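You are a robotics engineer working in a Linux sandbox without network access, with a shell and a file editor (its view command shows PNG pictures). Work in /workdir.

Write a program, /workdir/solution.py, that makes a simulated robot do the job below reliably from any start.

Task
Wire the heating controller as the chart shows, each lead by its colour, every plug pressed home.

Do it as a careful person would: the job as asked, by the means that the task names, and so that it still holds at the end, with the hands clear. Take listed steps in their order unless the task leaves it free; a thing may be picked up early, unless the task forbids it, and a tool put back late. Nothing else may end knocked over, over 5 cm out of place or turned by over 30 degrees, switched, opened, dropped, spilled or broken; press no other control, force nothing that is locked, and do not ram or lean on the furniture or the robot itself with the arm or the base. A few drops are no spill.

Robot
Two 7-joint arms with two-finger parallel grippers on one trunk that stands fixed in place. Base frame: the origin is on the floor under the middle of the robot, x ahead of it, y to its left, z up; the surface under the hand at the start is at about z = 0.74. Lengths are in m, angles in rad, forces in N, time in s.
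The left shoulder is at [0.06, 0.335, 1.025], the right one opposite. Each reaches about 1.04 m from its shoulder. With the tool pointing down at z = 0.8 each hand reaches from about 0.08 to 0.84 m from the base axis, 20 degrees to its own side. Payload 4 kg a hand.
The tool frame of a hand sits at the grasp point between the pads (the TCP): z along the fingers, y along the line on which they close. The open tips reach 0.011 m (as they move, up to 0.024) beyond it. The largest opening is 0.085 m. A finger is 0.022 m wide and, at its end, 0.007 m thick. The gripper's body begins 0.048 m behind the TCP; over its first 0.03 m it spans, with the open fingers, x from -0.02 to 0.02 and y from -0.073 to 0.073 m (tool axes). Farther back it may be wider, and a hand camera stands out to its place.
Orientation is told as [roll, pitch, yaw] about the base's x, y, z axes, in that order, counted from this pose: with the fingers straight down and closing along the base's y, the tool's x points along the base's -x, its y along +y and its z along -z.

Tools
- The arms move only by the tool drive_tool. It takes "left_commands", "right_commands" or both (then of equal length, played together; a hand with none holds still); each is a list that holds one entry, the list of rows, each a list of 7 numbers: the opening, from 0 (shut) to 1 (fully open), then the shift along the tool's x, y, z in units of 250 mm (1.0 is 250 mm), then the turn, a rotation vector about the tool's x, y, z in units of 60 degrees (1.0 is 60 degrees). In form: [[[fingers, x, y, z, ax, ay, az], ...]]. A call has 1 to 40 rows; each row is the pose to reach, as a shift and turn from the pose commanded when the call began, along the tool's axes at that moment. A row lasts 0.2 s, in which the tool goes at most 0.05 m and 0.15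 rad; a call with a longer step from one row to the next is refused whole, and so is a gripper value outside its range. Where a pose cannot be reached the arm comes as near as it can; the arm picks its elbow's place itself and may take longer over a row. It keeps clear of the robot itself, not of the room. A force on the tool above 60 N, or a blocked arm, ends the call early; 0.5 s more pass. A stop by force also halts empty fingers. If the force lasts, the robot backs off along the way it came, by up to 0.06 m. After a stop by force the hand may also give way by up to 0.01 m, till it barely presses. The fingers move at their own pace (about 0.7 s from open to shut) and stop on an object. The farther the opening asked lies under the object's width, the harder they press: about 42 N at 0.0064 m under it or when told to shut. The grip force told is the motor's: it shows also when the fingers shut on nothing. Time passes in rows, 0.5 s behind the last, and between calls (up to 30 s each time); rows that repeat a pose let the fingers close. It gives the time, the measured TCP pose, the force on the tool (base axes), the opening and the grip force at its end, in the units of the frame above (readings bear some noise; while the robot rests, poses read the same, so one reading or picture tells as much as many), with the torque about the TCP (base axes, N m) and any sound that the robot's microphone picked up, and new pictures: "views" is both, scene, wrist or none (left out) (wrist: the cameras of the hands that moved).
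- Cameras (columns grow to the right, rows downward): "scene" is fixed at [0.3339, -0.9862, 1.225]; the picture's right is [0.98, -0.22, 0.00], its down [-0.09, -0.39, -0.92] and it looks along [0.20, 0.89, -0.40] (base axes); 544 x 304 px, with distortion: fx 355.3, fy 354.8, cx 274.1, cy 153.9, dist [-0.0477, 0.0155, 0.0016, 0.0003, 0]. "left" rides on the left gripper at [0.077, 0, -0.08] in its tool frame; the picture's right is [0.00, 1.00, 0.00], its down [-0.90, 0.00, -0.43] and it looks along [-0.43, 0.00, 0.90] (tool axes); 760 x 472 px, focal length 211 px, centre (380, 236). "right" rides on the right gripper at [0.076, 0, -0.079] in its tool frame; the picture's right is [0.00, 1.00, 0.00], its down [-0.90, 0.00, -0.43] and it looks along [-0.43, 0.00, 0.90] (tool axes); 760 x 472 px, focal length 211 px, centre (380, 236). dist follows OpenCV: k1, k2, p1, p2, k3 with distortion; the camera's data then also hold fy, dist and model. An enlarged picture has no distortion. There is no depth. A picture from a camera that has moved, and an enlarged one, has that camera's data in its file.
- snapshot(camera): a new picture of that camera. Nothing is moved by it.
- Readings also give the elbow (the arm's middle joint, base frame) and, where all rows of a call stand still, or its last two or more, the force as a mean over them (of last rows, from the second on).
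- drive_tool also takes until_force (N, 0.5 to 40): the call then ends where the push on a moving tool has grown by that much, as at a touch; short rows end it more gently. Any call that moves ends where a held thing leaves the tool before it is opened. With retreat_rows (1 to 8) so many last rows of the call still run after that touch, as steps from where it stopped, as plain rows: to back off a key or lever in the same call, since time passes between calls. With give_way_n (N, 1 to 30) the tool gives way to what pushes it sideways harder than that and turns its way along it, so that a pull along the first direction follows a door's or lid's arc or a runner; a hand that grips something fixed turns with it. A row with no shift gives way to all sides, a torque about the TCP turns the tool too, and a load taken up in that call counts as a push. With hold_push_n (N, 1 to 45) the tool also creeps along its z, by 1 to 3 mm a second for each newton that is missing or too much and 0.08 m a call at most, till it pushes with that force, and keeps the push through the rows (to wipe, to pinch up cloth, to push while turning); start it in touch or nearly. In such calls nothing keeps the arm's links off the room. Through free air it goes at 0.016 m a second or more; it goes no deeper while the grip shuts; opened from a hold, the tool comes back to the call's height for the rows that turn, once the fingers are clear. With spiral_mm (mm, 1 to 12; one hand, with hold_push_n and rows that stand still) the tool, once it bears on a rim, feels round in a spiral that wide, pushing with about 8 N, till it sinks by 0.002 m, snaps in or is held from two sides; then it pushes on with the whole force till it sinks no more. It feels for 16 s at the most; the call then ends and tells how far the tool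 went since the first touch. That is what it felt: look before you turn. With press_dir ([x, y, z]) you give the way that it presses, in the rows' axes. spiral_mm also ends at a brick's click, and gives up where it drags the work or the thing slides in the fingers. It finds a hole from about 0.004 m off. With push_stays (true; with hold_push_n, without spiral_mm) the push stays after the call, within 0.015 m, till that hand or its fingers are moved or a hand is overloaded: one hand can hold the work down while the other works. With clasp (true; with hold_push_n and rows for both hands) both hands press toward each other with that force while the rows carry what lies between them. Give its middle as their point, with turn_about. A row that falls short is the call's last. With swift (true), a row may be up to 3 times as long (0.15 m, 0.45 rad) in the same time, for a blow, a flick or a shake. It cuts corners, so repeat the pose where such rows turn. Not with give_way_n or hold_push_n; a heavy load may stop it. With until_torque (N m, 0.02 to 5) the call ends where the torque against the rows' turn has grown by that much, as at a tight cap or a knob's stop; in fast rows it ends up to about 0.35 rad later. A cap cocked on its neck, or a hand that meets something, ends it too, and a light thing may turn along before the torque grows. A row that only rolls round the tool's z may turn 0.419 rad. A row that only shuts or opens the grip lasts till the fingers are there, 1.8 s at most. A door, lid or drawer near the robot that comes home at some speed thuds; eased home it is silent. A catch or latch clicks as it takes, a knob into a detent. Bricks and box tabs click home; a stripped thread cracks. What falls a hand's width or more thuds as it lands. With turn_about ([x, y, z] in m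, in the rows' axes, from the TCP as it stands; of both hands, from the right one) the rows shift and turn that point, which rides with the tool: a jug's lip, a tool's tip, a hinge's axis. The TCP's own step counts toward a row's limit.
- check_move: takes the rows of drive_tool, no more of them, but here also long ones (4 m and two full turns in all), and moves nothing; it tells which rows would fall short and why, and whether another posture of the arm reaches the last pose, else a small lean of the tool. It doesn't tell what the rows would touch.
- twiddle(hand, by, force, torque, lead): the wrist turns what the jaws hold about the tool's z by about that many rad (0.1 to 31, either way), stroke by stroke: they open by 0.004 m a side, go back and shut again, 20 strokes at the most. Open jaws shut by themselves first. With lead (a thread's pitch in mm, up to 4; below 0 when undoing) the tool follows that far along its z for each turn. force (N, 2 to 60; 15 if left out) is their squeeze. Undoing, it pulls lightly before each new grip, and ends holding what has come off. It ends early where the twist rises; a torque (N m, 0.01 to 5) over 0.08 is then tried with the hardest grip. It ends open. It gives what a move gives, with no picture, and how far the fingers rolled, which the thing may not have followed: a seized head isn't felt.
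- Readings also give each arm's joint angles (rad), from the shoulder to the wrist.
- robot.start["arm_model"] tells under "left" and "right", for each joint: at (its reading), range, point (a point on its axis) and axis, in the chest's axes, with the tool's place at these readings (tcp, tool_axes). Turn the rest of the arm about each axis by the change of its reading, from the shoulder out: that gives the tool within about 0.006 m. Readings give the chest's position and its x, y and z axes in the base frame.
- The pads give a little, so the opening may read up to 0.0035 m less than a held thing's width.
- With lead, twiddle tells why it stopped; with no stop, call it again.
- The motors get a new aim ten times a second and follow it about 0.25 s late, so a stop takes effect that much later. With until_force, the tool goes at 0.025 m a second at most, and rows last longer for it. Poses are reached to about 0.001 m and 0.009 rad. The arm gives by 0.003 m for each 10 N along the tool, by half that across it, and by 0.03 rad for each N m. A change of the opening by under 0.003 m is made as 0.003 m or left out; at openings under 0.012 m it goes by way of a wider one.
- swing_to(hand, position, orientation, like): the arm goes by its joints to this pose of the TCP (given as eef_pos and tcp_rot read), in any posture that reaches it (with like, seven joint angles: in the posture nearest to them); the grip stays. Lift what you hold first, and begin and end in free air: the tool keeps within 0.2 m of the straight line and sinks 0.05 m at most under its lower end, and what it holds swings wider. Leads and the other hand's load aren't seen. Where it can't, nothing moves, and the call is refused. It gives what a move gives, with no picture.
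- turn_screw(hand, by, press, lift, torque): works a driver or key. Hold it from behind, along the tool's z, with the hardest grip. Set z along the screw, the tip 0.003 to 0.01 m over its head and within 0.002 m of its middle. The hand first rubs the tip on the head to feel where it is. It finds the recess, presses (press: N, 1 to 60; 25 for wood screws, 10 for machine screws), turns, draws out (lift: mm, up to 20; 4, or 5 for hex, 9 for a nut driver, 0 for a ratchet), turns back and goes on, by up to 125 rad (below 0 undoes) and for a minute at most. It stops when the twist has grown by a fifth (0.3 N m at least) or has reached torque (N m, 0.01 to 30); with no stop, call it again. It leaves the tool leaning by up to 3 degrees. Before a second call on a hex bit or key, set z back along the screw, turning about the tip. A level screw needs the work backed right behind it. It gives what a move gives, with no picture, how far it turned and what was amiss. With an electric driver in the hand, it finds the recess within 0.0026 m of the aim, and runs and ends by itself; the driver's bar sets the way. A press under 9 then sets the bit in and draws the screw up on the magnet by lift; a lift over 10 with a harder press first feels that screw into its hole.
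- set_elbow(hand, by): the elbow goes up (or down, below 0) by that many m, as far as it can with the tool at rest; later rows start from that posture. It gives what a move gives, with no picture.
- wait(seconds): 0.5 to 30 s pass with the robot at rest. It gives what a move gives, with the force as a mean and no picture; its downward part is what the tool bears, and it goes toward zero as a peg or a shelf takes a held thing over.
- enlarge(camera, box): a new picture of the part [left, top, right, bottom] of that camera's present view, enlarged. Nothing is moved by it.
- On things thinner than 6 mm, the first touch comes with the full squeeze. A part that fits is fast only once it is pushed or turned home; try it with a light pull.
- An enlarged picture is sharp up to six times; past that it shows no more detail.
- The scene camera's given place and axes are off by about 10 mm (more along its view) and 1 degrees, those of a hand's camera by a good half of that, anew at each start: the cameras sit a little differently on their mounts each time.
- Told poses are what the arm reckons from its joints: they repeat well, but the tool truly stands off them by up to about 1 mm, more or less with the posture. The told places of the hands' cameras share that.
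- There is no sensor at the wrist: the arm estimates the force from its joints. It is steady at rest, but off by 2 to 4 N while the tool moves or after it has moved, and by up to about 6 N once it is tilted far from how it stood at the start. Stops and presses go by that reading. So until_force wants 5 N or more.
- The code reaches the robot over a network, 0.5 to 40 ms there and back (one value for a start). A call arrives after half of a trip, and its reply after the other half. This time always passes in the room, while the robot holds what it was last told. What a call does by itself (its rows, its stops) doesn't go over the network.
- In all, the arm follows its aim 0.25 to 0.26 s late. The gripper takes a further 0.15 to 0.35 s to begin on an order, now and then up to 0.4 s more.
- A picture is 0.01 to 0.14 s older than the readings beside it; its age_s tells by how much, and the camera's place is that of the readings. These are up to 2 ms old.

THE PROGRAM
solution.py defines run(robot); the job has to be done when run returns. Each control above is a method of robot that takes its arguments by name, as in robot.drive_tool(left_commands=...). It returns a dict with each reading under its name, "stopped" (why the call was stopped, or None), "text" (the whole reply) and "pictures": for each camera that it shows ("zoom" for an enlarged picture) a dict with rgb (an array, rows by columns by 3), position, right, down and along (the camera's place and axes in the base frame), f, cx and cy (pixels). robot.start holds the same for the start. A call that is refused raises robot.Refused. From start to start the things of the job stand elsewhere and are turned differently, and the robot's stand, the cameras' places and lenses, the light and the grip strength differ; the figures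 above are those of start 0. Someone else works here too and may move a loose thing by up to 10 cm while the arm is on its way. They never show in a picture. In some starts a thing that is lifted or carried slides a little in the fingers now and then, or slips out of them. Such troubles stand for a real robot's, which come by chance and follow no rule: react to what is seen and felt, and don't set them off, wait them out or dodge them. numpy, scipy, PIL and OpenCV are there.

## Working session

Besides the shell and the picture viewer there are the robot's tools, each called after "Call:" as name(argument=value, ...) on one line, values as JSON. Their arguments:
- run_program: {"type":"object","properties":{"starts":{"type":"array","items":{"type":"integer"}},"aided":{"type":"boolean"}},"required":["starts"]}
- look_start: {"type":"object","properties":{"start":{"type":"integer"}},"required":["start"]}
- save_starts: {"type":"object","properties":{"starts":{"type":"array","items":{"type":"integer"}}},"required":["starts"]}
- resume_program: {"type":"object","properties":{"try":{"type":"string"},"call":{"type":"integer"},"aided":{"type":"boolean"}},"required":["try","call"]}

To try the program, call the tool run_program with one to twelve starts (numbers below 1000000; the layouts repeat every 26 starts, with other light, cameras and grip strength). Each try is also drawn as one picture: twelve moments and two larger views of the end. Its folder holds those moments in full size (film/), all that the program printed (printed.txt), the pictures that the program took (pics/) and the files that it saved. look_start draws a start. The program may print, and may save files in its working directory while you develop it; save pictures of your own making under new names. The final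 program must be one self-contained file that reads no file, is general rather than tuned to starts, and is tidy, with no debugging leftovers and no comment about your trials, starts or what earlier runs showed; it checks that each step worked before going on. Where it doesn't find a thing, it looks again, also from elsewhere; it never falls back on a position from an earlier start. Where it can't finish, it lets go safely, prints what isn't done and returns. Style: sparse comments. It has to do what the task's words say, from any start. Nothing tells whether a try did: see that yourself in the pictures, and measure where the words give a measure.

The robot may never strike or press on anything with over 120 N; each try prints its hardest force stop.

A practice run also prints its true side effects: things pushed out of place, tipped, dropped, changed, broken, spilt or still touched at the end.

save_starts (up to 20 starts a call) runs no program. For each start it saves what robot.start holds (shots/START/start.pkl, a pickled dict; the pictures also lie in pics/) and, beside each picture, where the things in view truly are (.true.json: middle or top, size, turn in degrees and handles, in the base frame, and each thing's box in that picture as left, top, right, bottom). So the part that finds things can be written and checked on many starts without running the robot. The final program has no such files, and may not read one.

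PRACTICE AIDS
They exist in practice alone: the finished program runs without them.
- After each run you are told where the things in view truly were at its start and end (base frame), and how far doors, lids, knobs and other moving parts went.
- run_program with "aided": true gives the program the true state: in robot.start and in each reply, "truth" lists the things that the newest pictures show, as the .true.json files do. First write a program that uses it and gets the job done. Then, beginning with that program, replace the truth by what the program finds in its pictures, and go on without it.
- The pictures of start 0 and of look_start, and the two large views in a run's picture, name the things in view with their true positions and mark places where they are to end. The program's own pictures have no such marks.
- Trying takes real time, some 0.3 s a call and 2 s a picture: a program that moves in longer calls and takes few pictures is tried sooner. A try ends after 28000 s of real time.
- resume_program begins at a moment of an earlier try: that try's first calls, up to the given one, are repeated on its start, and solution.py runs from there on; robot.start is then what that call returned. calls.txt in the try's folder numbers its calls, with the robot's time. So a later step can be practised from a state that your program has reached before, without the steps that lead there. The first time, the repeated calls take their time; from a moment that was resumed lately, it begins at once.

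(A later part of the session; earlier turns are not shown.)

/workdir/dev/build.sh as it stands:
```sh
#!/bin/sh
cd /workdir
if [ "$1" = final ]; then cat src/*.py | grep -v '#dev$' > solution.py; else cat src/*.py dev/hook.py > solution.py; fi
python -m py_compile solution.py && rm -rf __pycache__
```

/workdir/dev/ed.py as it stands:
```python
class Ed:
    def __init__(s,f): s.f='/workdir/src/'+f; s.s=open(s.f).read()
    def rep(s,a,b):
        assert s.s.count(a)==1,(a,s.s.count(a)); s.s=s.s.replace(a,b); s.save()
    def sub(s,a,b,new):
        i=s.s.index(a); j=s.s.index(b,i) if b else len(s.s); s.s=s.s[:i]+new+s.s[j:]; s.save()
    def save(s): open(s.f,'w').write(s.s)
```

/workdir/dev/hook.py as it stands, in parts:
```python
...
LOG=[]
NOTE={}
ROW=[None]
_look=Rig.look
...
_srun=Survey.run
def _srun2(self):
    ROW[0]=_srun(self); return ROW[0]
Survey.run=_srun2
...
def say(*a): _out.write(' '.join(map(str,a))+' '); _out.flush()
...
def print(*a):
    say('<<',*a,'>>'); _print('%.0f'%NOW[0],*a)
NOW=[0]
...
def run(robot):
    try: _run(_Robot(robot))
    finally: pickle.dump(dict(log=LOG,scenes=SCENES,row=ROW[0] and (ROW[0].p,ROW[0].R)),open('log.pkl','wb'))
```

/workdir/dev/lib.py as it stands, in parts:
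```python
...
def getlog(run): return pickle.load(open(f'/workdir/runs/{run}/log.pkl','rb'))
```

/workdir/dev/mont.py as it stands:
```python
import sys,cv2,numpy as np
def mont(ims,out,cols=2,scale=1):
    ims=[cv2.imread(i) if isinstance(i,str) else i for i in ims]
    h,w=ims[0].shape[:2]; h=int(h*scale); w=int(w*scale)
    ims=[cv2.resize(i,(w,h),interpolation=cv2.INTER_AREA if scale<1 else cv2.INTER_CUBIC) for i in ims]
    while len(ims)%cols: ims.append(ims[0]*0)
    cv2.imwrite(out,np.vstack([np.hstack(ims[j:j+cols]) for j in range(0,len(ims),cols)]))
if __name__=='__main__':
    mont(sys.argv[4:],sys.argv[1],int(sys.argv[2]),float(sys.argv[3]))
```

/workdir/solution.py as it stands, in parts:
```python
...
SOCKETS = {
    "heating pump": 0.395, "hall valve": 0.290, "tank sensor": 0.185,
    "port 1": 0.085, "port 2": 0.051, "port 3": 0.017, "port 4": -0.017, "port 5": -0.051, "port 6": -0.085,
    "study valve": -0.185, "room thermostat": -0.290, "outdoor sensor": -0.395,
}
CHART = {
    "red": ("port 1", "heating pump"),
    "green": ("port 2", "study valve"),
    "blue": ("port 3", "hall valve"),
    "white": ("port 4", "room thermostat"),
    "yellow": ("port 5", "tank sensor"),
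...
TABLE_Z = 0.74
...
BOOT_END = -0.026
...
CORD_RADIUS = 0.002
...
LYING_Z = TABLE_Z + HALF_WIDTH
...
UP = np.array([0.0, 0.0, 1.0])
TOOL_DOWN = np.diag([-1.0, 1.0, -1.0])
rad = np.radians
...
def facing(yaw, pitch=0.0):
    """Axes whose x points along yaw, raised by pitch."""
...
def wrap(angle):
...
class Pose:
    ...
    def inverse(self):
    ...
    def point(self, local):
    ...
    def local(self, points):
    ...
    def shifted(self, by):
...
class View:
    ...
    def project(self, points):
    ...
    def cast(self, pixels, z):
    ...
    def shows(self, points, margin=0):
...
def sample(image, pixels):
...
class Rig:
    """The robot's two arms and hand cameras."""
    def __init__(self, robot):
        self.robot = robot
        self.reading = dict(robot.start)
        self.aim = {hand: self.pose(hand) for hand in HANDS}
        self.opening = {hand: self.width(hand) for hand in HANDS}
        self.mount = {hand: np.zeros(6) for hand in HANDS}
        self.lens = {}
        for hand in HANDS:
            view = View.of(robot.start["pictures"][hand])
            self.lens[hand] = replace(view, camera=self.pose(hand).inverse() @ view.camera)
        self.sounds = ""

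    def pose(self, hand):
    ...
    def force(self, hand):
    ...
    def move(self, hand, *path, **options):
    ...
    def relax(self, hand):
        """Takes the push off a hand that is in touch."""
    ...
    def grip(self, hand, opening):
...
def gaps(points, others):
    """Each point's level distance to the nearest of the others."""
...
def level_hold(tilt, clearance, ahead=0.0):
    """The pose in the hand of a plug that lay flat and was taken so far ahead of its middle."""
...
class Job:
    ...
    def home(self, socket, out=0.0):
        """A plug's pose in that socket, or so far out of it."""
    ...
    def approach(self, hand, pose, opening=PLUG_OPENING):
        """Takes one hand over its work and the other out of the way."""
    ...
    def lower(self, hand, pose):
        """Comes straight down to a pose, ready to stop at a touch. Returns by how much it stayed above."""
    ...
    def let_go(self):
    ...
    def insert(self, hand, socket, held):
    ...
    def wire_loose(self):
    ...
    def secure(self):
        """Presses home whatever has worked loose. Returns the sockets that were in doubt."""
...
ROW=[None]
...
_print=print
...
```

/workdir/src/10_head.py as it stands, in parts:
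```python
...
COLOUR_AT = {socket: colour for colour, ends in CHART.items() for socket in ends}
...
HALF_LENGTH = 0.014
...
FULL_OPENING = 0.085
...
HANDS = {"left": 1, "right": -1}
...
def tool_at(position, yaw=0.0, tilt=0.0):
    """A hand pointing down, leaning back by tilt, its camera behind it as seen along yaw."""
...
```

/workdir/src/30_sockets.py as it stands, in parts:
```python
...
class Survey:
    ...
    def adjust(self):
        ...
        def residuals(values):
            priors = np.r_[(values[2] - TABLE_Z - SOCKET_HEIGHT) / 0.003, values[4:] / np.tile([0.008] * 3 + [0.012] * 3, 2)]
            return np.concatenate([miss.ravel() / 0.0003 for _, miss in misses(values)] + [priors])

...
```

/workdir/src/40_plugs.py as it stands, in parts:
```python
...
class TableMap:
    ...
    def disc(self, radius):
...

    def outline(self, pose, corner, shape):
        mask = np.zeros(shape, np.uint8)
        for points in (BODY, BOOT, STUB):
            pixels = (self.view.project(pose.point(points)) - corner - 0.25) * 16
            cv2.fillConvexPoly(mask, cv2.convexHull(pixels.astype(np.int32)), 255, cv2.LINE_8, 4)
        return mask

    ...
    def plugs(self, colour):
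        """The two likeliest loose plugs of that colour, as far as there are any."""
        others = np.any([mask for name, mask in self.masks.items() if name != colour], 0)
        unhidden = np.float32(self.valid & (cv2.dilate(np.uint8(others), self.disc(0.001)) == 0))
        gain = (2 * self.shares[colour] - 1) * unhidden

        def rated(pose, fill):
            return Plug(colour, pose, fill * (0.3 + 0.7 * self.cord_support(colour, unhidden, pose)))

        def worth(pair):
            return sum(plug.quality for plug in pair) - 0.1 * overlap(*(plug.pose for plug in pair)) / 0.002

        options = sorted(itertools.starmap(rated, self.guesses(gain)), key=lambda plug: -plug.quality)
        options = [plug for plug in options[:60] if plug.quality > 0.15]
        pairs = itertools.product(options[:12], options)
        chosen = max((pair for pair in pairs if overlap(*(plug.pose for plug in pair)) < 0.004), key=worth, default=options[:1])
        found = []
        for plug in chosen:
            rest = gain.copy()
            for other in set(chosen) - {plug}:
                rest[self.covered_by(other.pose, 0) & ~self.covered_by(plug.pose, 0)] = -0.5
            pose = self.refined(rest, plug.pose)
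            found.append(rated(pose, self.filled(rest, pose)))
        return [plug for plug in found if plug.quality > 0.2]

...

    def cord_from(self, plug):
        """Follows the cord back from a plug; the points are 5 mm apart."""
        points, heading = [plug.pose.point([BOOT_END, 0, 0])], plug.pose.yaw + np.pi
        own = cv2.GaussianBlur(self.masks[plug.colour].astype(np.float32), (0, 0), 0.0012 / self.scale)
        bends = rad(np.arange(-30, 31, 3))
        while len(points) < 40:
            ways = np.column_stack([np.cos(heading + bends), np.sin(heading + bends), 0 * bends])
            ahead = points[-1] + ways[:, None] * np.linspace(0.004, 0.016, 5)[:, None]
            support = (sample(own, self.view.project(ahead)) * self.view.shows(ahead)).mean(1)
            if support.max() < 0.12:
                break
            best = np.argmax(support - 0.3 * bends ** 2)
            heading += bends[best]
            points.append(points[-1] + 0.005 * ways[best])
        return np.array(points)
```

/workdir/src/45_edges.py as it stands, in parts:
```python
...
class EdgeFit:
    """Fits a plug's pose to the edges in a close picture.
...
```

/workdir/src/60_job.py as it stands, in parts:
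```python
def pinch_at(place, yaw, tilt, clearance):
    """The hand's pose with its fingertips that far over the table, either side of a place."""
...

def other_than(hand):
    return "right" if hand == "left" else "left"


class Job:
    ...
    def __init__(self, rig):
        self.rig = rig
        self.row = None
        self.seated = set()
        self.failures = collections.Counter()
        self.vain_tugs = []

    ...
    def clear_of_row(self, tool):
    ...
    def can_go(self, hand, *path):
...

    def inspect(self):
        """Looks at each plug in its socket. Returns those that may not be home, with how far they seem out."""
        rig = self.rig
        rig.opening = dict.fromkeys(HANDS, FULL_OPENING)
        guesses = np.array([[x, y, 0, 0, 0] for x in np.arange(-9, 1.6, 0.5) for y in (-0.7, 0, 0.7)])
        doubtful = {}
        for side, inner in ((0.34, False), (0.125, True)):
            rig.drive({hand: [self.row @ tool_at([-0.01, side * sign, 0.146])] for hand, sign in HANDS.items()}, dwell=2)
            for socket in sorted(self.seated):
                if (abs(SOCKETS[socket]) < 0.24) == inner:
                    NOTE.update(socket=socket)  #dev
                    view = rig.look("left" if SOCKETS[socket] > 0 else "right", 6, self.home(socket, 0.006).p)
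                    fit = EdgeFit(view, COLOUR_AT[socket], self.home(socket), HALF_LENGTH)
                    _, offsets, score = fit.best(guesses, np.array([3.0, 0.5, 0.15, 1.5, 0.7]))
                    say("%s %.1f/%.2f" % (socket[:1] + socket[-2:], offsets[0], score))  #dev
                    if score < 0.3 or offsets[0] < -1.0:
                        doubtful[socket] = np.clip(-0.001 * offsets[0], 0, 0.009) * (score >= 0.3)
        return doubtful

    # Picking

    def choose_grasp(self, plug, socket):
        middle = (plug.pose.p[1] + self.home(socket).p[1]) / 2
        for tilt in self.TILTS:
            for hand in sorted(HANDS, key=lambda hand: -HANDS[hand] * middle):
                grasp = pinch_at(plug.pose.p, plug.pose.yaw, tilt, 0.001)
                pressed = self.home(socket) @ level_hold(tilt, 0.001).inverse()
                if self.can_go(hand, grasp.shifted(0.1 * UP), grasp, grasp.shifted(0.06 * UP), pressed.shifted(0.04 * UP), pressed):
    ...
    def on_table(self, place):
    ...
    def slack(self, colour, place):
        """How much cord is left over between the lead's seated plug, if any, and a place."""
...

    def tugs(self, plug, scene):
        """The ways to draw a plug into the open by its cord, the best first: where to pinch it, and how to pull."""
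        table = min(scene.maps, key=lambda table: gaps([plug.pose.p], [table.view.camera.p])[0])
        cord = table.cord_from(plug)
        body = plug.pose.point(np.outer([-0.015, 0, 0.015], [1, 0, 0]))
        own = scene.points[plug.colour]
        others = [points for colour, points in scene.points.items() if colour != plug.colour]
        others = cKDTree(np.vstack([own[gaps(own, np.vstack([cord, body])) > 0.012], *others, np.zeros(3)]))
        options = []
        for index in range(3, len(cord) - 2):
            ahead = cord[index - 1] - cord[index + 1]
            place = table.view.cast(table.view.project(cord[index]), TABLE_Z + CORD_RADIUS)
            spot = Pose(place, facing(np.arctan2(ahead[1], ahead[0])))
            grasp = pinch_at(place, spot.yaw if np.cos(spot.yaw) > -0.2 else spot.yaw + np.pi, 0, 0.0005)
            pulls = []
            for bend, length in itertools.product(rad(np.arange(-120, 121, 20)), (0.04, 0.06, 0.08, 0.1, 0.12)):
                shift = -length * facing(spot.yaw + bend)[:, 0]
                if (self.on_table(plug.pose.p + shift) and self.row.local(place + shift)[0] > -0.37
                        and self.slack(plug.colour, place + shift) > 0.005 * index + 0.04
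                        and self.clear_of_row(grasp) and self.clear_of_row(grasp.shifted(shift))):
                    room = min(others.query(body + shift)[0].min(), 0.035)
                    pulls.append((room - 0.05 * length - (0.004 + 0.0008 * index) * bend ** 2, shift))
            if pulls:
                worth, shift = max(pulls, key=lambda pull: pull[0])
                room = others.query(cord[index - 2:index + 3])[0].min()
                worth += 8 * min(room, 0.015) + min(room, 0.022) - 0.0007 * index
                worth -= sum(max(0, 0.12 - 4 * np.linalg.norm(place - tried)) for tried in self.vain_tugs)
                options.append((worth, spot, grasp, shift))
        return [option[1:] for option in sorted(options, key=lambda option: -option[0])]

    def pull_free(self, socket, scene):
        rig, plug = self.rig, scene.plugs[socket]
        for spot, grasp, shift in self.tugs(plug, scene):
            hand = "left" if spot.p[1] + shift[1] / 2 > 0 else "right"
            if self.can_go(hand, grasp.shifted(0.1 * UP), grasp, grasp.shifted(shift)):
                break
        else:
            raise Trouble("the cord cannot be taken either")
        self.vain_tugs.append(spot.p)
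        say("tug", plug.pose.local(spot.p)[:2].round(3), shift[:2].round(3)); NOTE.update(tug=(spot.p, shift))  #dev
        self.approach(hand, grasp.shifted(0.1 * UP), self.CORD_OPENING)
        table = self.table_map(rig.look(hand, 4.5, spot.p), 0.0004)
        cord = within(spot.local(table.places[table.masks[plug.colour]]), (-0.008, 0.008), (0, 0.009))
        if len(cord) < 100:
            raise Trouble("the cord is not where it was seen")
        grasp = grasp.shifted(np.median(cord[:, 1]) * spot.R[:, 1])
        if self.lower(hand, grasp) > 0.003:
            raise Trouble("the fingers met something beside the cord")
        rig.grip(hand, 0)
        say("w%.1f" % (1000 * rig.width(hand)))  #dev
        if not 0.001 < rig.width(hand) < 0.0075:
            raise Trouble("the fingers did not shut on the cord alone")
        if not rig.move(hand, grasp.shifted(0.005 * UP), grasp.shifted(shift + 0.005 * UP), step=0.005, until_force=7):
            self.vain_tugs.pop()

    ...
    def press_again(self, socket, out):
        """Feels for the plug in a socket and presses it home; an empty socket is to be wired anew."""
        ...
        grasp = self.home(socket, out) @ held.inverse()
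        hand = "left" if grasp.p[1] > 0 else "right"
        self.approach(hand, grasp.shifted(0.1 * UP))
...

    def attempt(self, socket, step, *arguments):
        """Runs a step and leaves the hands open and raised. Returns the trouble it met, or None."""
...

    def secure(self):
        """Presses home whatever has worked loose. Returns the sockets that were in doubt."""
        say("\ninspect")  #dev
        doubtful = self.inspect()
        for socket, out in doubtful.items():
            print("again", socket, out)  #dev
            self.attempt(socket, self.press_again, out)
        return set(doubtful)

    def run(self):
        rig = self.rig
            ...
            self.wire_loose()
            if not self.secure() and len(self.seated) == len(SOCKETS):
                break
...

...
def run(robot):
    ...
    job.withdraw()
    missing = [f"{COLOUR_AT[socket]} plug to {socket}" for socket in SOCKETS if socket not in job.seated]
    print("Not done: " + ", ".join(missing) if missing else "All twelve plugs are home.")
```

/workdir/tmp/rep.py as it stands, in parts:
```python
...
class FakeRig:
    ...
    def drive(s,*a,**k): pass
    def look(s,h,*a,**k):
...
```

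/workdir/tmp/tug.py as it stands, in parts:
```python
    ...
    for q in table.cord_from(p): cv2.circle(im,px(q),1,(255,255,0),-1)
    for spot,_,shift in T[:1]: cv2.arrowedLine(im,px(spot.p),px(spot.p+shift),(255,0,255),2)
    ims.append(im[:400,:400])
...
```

View /workdir/tmp/a.png

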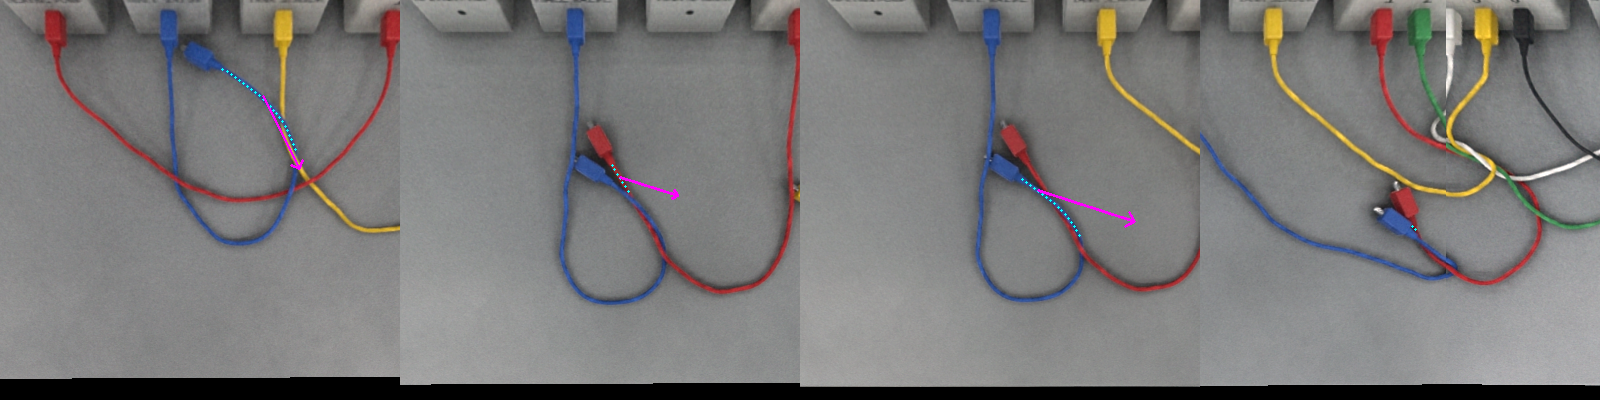

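```bash
cd /workdir && python - <<'EOF'
import sys; sys.path.insert(0,'dev')
from ed import Ed
e=Ed('40_plugs.py')
e.sub('    def cord_from(self, plug):',None,'''    def cord_from(self, plug):
        """Follows the cord back from a plug, under other cords too; the points are 5 mm apart."""
        points, heading = [plug.pose.point([BOOT_END, 0, 0])], plug.pose.yaw + np.pi
        layers = np.float32(np.dstack([self.masks[plug.colour], self.other_leads(plug.colour)]))
        layers = cv2.GaussianBlur(layers, (0, 0), 0.0012 / self.scale)
        bends = rad(np.arange(-30, 31, 3))
        hidden = 0
        while len(points) < 40 and hidden < 12:
            ways = np.column_stack([np.cos(heading + bends), np.sin(heading + bends), 0 * bends])
            ahead = points[-1] + ways[:, None] * np.linspace(0.004, 0.016, 5)[:, None]
            own, others = (sample(layers, self.view.project(ahead)) * self.view.shows(ahead)[..., None]).mean(1).T
            best = np.argmax(own + 0.25 * others - 0.4 * bends ** 2)
            if own[best] + 0.4 * others[best] < 0.12:
                break
            hidden = hidden + 1 if own[best] < 0.12 else 0
            heading += bends[best]
            points.append(points[-1] + 0.005 * ways[best])
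        return np.array(points[:len(points) - hidden])


''')
e.rep('''        others = np.any([mask for name, mask in self.masks.items() if name != colour], 0)
        unhidden = np.float32(self.valid & (cv2.dilate(np.uint8(others), self.disc(0.001)) == 0))
''','''        unhidden = np.float32(self.valid & (cv2.dilate(self.other_leads(colour), self.disc(0.001)) == 0))
''')
e.rep('''    def outline(self, pose, corner, shape):''','''    def other_leads(self, colour):
        return np.uint8(np.any([mask for name, mask in self.masks.items() if name != colour], 0))

    def outline(self, pose, corner, shape):''')
EOF
python tmp/tug.py 014_start4:226:port3 014_start9:390:heat 014_start9:536:port3 014_start9:664:heat 2>/dev/null
dev/build.sh; tail -3 runs/014_start6/calls.txt | cut -c1-150; python - <<'EOF'
import sys; sys.path.insert(0,'/workdir/dev')
from lib import *
L=getlog('014_start6'); m={e['hand']:e['mount'].tolist() for e in L['log']}
open('/workdir/solution.py','a').write(f'''
def _run(robot):
    rig=Rig(robot); j=Job(rig); j.row=Pose(np.array({L['row'][0].tolist()}),np.array({L['row'][1].tolist()})); ROW[0]=j.row
    rig.mount={{h:np.array(v) for h,v in {m}.items()}}
    j.seated=set(SOCKETS)
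    held=level_hold(j.TILTS[0],0.003)
    for socket,d in (("heating pump",0.002),("hall valve",0.004),("tank sensor",0.006),("port 2",0.005),("port 4",0.007),("study valve",0.008),("room thermostat",0.009),("outdoor sensor",0.011),("port 6",0.03)):
        grasp=j.home(socket)@held.inverse(); hand="left" if grasp.p[1]>0 else "right"
        j.approach(hand,grasp.shifted(0.1*UP)); s=j.lower(hand,grasp); rig.grip(hand,0); rig.sounds=""; o=[]
        for k in np.linspace(0,d,4)[1:]:
            rig.move(hand,grasp.shifted([-k,0,0]),step=0.001,dwell=1,touching=True); o.append("%.1f/%.0fN%s"%(1000*(grasp.p-rig.pose(hand).p)[0],rig.force(hand)[0],rig.sounds.strip())); rig.sounds=""
        rig.relax(hand); j.let_go(); _print(socket,"%.1f"%(1000*s),*o,rig.sounds.strip())
    _print(j.secure()); _print([(t['name'][:3],t['centre'][0]) for t in robot.truth if 'plug' in t['name']])
    j.wire_loose(); _print(j.secure())
''')
EOF
sed -i 's/^        self.lens = {}$/        self.lens = {}/' solution.py; grep -n "drive_tool" runs/014_start6/calls.txt | tail -2 | cut -c1-200
```

```text
27 0.1264045238494873
35 0.43461060523986816
35 0.5030157566070557
25 0.4074270725250244
306 534.7 s enlarge
307 536.1 s enlarge
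308 539.9 s drive_tool
305:305 533.9 s drive_tool
308:308 539.9 s drive_tool
```

View /workdir/tmp/a.png

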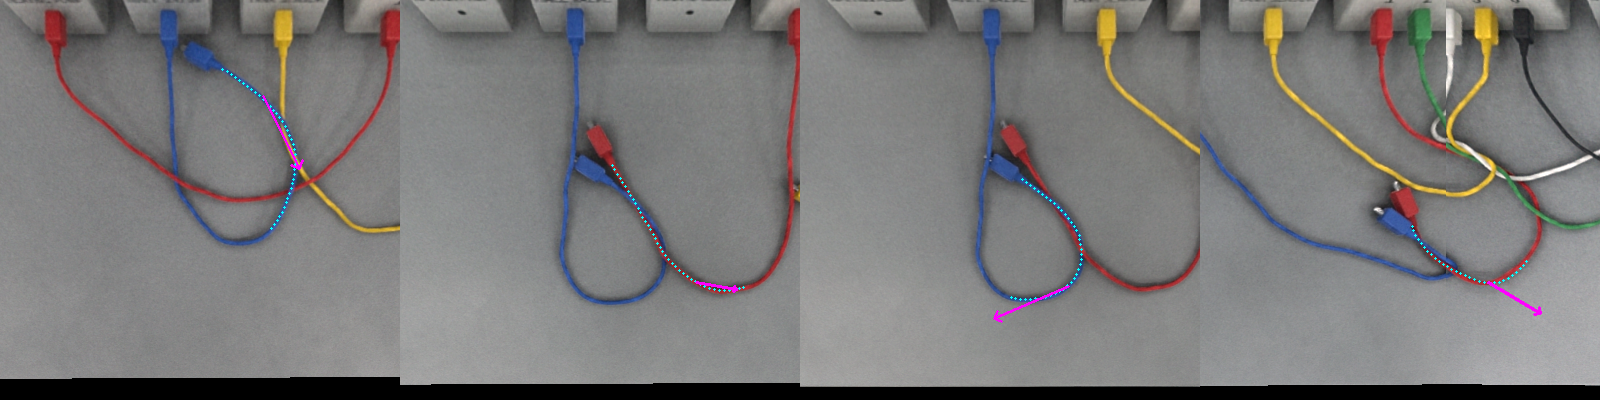

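```bash
cd /workdir && python - <<'EOF'
import sys; sys.path.insert(0,'dev')
from ed import Ed
e=Ed('60_job.py')
e.sub('    def tugs(self, plug, scene):','    def pull_free(','''    def best_pull(self, plug, grasp, length, others):
        """The shift of a hand, holding the cord that far from the plug, that leaves the plug most room; and its worth."""
        options = []
        for way, far in itertools.product(rad(np.arange(0, 360, 15)), (0.04, 0.06, 0.08, 0.1, 0.12)):
            shift = far * facing(way)[:, 0]
            line = (plug.pose.p - grasp.p - shift) * [1, 1, 0]
            drawn = np.linalg.norm(line) - length
            trailing = Pose(plug.pose.p - drawn * line / np.linalg.norm(line), facing(np.arctan2(line[1], line[0])))
            if (drawn > 0.025 and self.on_table(trailing.p) and self.row.local(grasp.p + shift)[0] > -0.38
                    and self.slack(plug.colour, grasp.p + shift) > length + 0.015 and self.clear_of_row(grasp.shifted(shift))):
                room = min(others.query(trailing.point(np.outer([-0.015, 0, 0.015], [1, 0, 0])))[0].min(), 0.035)
                options.append((room - 0.05 * far - 0.01 * wrap(trailing.yaw - plug.pose.yaw) ** 2 - 0.003 * trailing.yaw ** 2, shift))
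        return max(options, key=lambda option: option[0], default=(None, None))

    def tugs(self, plug, scene):
        """The ways to draw a plug into the open by its cord, the best first: the hand's pose at the cord and its shift."""
        table = min(scene.maps, key=lambda table: gaps([plug.pose.p], [table.view.camera.p])[0])
        cord = table.cord_from(plug)
        own = scene.points[plug.colour]
        own = own[gaps(own, np.vstack([cord, plug.pose.point(np.outer([-0.015, 0, 0.015], [1, 0, 0]))])) > 0.012]
        others = cKDTree(np.vstack([own, np.zeros(3), *(scene.points[colour] for colour in CHART if colour != plug.colour)]))
        options = []
        for index in range(3, len(cord) - 2):
            along = cord[index - 1] - cord[index + 1]
            along *= 1 if along[0] > -0.002 else -1
            place = table.view.cast(table.view.project(cord[index]), TABLE_Z + CORD_RADIUS)
            grasp = pinch_at(place, np.arctan2(along[1], along[0]), 0, 0.0005)
            worth, shift = self.best_pull(plug, grasp, 0.005 * index - BOOT_END, others)
            if shift is not None and self.clear_of_row(grasp):
                room = others.query(cord[index - 2:index + 3])[0].min()
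                worth += 8 * min(room, 0.015) + min(room, 0.022) - 0.0007 * index
                worth -= np.clip(0.12 - 4 * gaps(self.vain_tugs, [place]), 0, None).sum() if self.vain_tugs else 0
                options.append((worth, grasp, shift))
        return [option[1:] for option in sorted(options, key=lambda option: -option[0])]

''')
e.sub('        for spot, grasp, shift in self.tugs','            if self.can_go(hand, grasp.shifted(0.1 * UP), grasp, grasp.shifted(shift))','''        for grasp, shift in self.tugs(plug, scene):
            hand = "left" if grasp.p[1] + shift[1] / 2 > 0 else "right"
''')
e.rep('''        self.vain_tugs.append(spot.p)
''','''        spot = Pose(np.array([*grasp.p[:2], LYING_Z]), grasp.R @ TOOL_DOWN)
        self.vain_tugs.append(spot.p)
''')
EOF
sed -i 's/for spot,_,shift in T\[:1\]/for spot,shift in T[:1]/' tmp/tug.py; python tmp/tug.py 014_start4:226:port3 014_start9:390:heat 014_start9:536:port3 014_start9:664:heat 013_start0:202:heat 013_start0:492:outd 013_start2:124:tank 013_start2:388:outd 2>/dev/null
sed -n '/^def _run(robot):/,$p' solution.py > tmp/exp1.py; dev/build.sh; sed -i 's/^    rig=Rig(robot); j=Job/    robot.start["pictures"]={h:robot.snapshot(camera=h)["pictures"][h] for h in HANDS}\n    rig=Rig(robot); j=Job/' tmp/exp1.py; cat tmp/exp1.py >> solution.py
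```

```text
22 0.2671225070953369
35 0.7171204090118408
25 0.5974328517913818
25 0.46798086166381836
35 0.35731053352355957
32 0.3018612861633301
35 0.6494748592376709
33 0.4058876037597656
```

View /workdir/tmp/a.png

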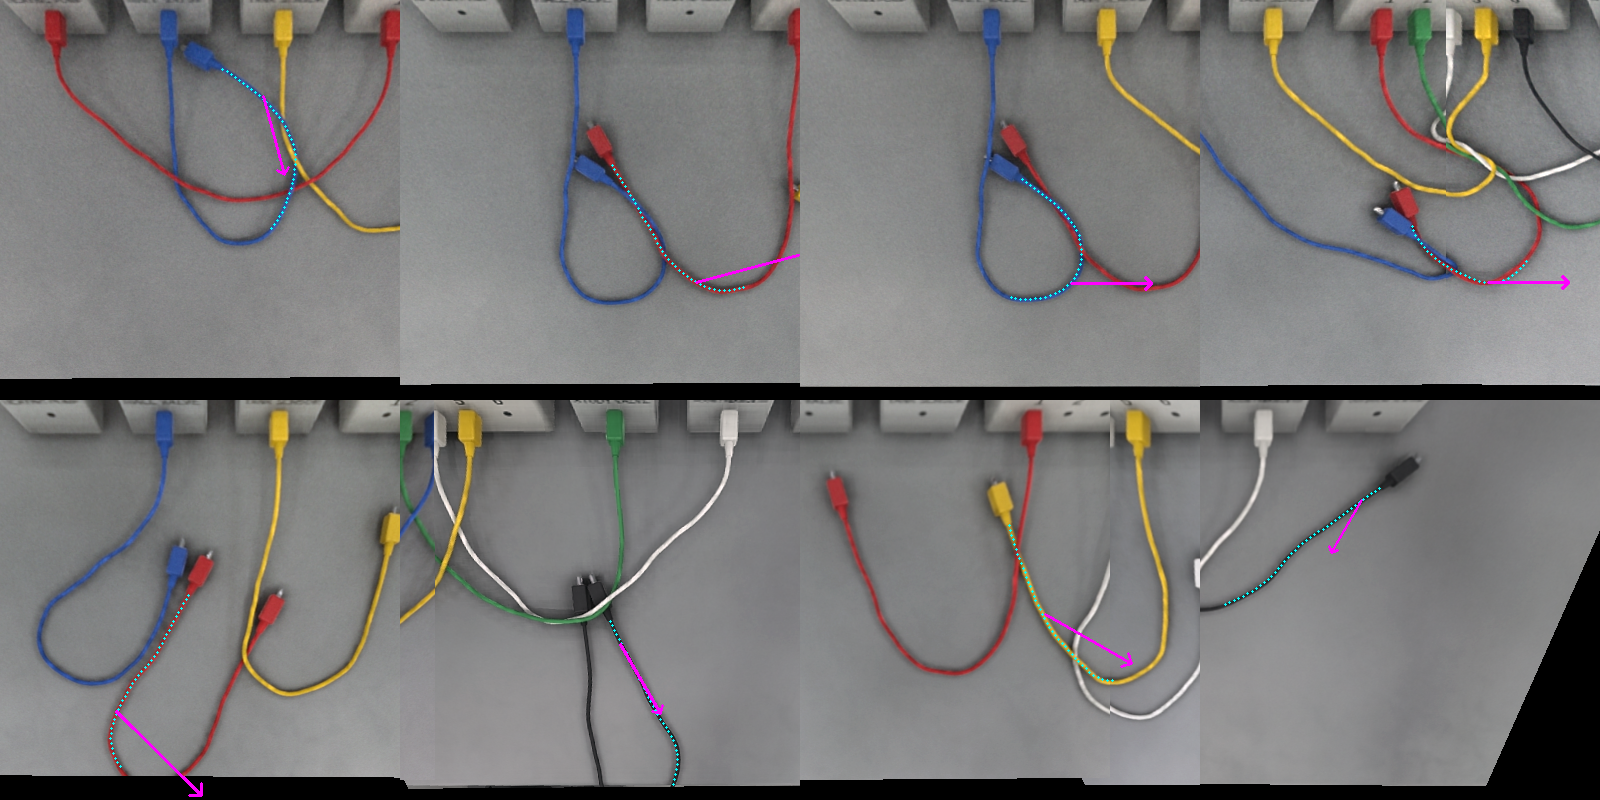

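Call:
resume_program(try="014_start6", call=308, aided=true)

```text
start 6: the program ran to its end; ended at 953 s after 297 calls; force stops 0; side effects: none; picture: runs/015_start6/film.png
truly, at the start (base frame, m): red lead middle [0.53, 0.283, 0.743]; red lead plug middle [0.653, 0.343, 0.747], turned -81.0 degrees; red lead plug middle [0.665, 0.264, 0.747], turned -81.0 degrees; blue lead middle [0.421, 0.47, 0.743]; blue lead plug middle [0.558, 0.465, 0.747], turned -109.0 degrees; blue lead plug middle [0.532, 0.389, 0.747], turned -109.0 degrees; yellow lead middle [0.476, 0.173, 0.743]; yellow lead plug middle [0.611, 0.148, 0.747], turned -117.0 degrees; yellow lead plug middle [0.574, 0.077, 0.747], turned -117.0 degrees; green lead middle [0.491, -0.071, 0.743]; green lead plug middle [0.618, -0.124, 0.747], turned -129.0 degrees; green lead plug middle [0.567, -0.186, 0.747], turned -129.0 degrees; white lead middle [0.511, 0.047, 0.743]; white lead plug middle [0.65, 0.018, 0.747], turned -126.0 degrees; white lead plug middle [0.602, -0.046, 0.747], turned -126.0 degrees; black lead middle [0.42, -0.277, 0.743]
truly, at the end (base frame, m): red lead middle [0.608, 0.278, 0.757]; red lead plug middle [0.71, 0.445, 0.774], turned -90.0 degrees; red lead plug middle [0.711, 0.135, 0.774], turned -90.0 degrees; blue lead middle [0.603, 0.222, 0.757]; blue lead plug middle [0.711, 0.34, 0.774], turned -90.0 degrees; blue lead plug middle [0.711, 0.067, 0.774], turned -91.0 degrees; yellow lead middle [0.591, 0.117, 0.754]; yellow lead plug middle [0.711, 0.235, 0.774], turned -90.0 degrees; yellow lead plug middle [0.711, -0.001, 0.774], turned -91.0 degrees; green lead middle [0.591, -0.021, 0.757]; green lead plug middle [0.711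, 0.101, 0.774], turned -90.0 degrees; green lead plug middle [0.711, -0.135, 0.774], turned -90.0 degrees; white lead middle [0.597, -0.104, 0.754]; white lead plug middle [0.711, 0.033, 0.774], turned -90.0 degrees; white lead plug middle [0.711, -0.24, 0.774], turned -90.0 degrees; black lead middle [0.605, -0.191, 0.757]
heating pump 0.0 0.2/0N 0.2/4N 0.3/5N 
hall valve 0.6 0.4/2N 0.4/4N 0.6/9N 
tank sensor 0.2 -0.0/6N 0.4/9N 1.7/9N 
port 2 0.2 0.2/3N 0.2/8N 1.4/8N 
port 4 -0.5 -0.5/6N 0.3/10N 2.8/9N 
study valve 0.1 -0.3/2N 1.1/6N 8.0/-3Npop 
room thermostat -0.5 -0.4/5N 1.4/6N 8.9/-3Npop 
outdoor sensor 0.7 0.2/5N 2.4/7N 10.4/-2Npop 
port 6 -0.3 10.0/-1Npop 19.7/0N 29.4/-1N 
0 again outdoor sensor 0.0
0 again room thermostat 0.0
0 again port 2 0.001325280635272462
0 again port 4 0.0023315787635314346
0 again port 6 0.0
0 again study valve 0.0
0 again tank sensor 0.0017438725432187409
{'port 4', 'study valve', 'port 2', 'tank sensor', 'room thermostat', 'port 6', 'outdoor sensor'}
[('red', 0.71), ('red', 0.711), ('blu', 0.711), ('blu', 0.711), ('yel', 0.709), ('yel', 0.711), ('gre', 0.709), ('gre', 0.701), ('whi', 0.708), ('whi', 0.706)]
825 white plug, room thermostat: no hand can take the plug where it lies
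845 black plug, outdoor sensor: no hand can take the plug where it lies
set()
```

```bash
cd /workdir && cat > tmp/rows.py <<'EOF'
import sys,re; sys.path.insert(0,'dev')
from lib import *
for d in sys.argv[1:]:
    run=d.split('/')[-1]
    try: L=getlog(run)
    except FileNotFoundError: continue
    row=Pose(*L['row']); m={e['hand']:e['mount'] for e in L['log']}
    true=np.array([min((0.625,0.675,0.725),key=lambda x:abs(x-row.p[0])),round(row.p[1]/0.05)*0.05,0.774])
    print(run,(1000*(row.p-true)).round(1),'%.2f'%np.degrees(row.yaw),(1000*m['left']).round(0),(1000*m['right']).round(0))
EOF
python tmp/rows.py runs/013* runs/014*; tail -n 12 runs/015_start6/detail.txt | cut -c1-330
```

```text
013_start0 [0.3 0.2 0.2] -0.04 [ 3.  4.  3.  5.  5. 11.] [ -3.   1. -15.  -9.   3. -10.]
013_start1 [-0.9 -1.  -0.1] 0.03 [ 2. -3.  1. -7.  5.  7.] [ 2. -3. -4. -4. -2.  2.]
013_start2 [-0.2 -1.1  0.9] -0.05 [-4.  3. -0.  2.  5. -4.] [-8.  3. -4. 11. -3. -1.]
013_start3 [ 0.1 -0.6 -0. ] -0.03 [-4. -2. -6.  9. -9. -3.] [-3. -1. -1. -8.  1.  6.]
014_start4 [-0.9  0.2 -0.3] 0.06 [-2. -5.  5. -7. -1. -1.] [ 2. -1.  0.  4.  4.  4.]
014_start6 [0.5 0.7 1.3] -0.06 [-3. -0.  7. 16.  2. -2.] [ 8. -5. -7.  4. -2.  3.]
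014_start9 [-0.7  0.6  2.5] 0.04 [ 5. -1. -9. -8.  3. -1.] [  6.   4. -15.  -6.  -8.   5.]

inspect hve -0.7/0.49 hmp -0.8/0.55 oor -0.7/0.11 rat -2.4/0.12 p 1 -0.1/0.49 p 2 -1.3/0.51 p 3 0.0/0.49 p 4 -2.3/0.66 p 5 0.8/0.50 p 6 -2.6/0.15 sve -0.6/0.14 tor -1.7/0.50 << again outdoor sensor 0.0 >> << again room thermostat 0.0 >> << again port 2 0.001325280635272462 >> 1.9/4N 0.5/22N - << again port 4 0.002331578763531434
797 port 6 (0.9/0.9) r 25 a0 c2 w14.9 [0.6 1.0 1 0.61] 5.0/12N -0.7/22N snap 
825 room th (0.0/0.0) << white plug, room thermostat: no hand can take the plug where it lies >> tug [-0.059  0.001] [-0.077  0.021] w3.1 
845 outdoor (0.0/0.1) << black plug, outdoor sensor: no hand can take the plug where it lies >> tug [-0.058  0.   ] [-0.069  0.04 ] w3.1 
865 study v (0.1/0.2) r 25 a0 c5 w15.1 [0.2 0.7 1 0.54] 4.7/11N -0.9/21N snap 
892 outdoor (0.0/0.0) r 15 a0 c2 w15.1 [-0.3 -0.5 4 0.78] 4.6/9N -1.1/19N snap 
920 room th (0.0/0.0) r 15 a0 c2 w14.9 [-0.1 0.4 2 0.52] 4.2/10N -1.5/20N snap 
inspect hve -0.5/0.49 hmp -0.7/0.54 oor 1.1/0.76 rat 1.1/0.58 p 1 -0.2/0.49 p 2 -0.2/0.50 p 3 -0.1/0.50 p 4 0.5/0.66 p 5 0.7/0.51 p 6 0.7/0.67 sve 0.6/0.49 tor -0.3/0.48 
```

```bash
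cd /workdir && python - <<'EOF'
import sys; sys.path.insert(0,'dev')
from ed import Ed
e=Ed('60_job.py')
e.sub('    def inspect(self):','    # Picking','''    def inspect(self):
        """Looks at each plug in its socket. Returns those that may not be home, with how far they seem out."""
        rig = self.rig
        rig.opening = dict.fromkeys(HANDS, FULL_OPENING)
        guesses = np.array([[x, y, 0, 0, 0] for x in np.arange(-9, 2.1, 0.5) for y in (-0.7, 0, 0.7)])
        depths = {hand: {} for hand in HANDS}
        for side, inner in ((0.34, False), (0.125, True)):
            rig.drive({hand: [self.row @ tool_at([-0.01, side * sign, 0.146])] for hand, sign in HANDS.items()}, dwell=2)
            for socket in sorted(self.seated):
                if (abs(SOCKETS[socket]) < 0.24) == inner:
                    NOTE.update(socket=socket)  #dev
                    hand = hand_for(SOCKETS[socket])
                    view = rig.look(hand, 6, self.home(socket, 0.006).p)
                    fit = EdgeFit(view, COLOUR_AT[socket], self.home(socket), HALF_LENGTH)
                    _, offsets, score = fit.best(guesses, np.array([3.0, 0.5, 0.15, 1.5, 0.7]))
                    say("%s %.1f/%.2f" % (socket[:1] + socket[-2:], offsets[0], score))  #dev
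                    if score > 0.3:
                        depths[hand][socket] = 0.001 * offsets[0]
        doubtful = dict.fromkeys(self.seated.difference(*depths.values()), 0.0)
        for seen in depths.values():
            # A camera's own error shifts all the plugs that it sees alike.
            usual = np.clip(np.median([*seen.values(), 0.0]), 0, 0.0015)
            doubtful.update({socket: min(usual - depth, 0.009) for socket, depth in seen.items() if usual - depth > 0.001})
        return doubtful

''')
e.rep('''def other_than(hand):''','''def hand_for(y):
    return "left" if y > 0 else "right"


def other_than(hand):''')
e.rep('hand = "left" if grasp.p[1] + shift[1] / 2 > 0 else "right"','hand = hand_for(grasp.p[1] + shift[1] / 2)')
e.rep('hand = "left" if grasp.p[1] > 0 else "right"','hand = hand_for(grasp.p[1])')
e.rep('''        self.seated = set()
''','''        self.seated = set()
        self.unsure = set()
''')
e.sub('    def secure(self):','    def run(self):','''    def secure(self):
        """Presses home whatever has worked loose. Returns whether all seated plugs were found home."""
        say("\\ninspect")  #dev
        doubtful = self.inspect()
        if doubtful: print("again", {k: round(1000 * float(v), 1) for k, v in doubtful.items()})  #dev
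        self.unsure = {socket for socket, out in sorted(doubtful.items()) if self.attempt(socket, self.press_again, out)}
        return not doubtful

''')
e.rep("if not self.secure() and len(self.seated) == len(SOCKETS):","if self.secure() and len(self.seated) == len(SOCKETS):")
e.rep("if socket not in job.seated]","if socket not in job.seated - job.unsure]")
e=Ed('30_sockets.py'); e.rep('SOCKET_HEIGHT) / 0.003','SOCKET_HEIGHT) / 0.0004')
h=open('dev/hook.py').read()
h=h.replace("    ROW[0]=_srun(self); return ROW[0]","    ROW[0]=_srun(self); SIGHT.extend((h,(v.camera.p,v.camera.R,v.f,v.middle),w,p) for h,v,w,p in self.sightings); return ROW[0]").replace("ROW=[None]","ROW=[None]; SIGHT=[]").replace("dict(log=LOG,","dict(log=LOG,sight=SIGHT,")
h=h.replace("say('<<',*a,'>>'); _print('%.0f'%NOW[0],*a)","say('<<',*a,'>>'); _print('%.0f'%NOW[0],*[str(x).split(' plug, ')[-1][:60] for x in a])")
open('dev/hook.py','w').write(h)
EOF
dev/build.sh; df -h /workdir | tail -1; du -sh runs
```

```text
/dev/vda        252G  2.9G   79G   4% /
1.4G	runs
```

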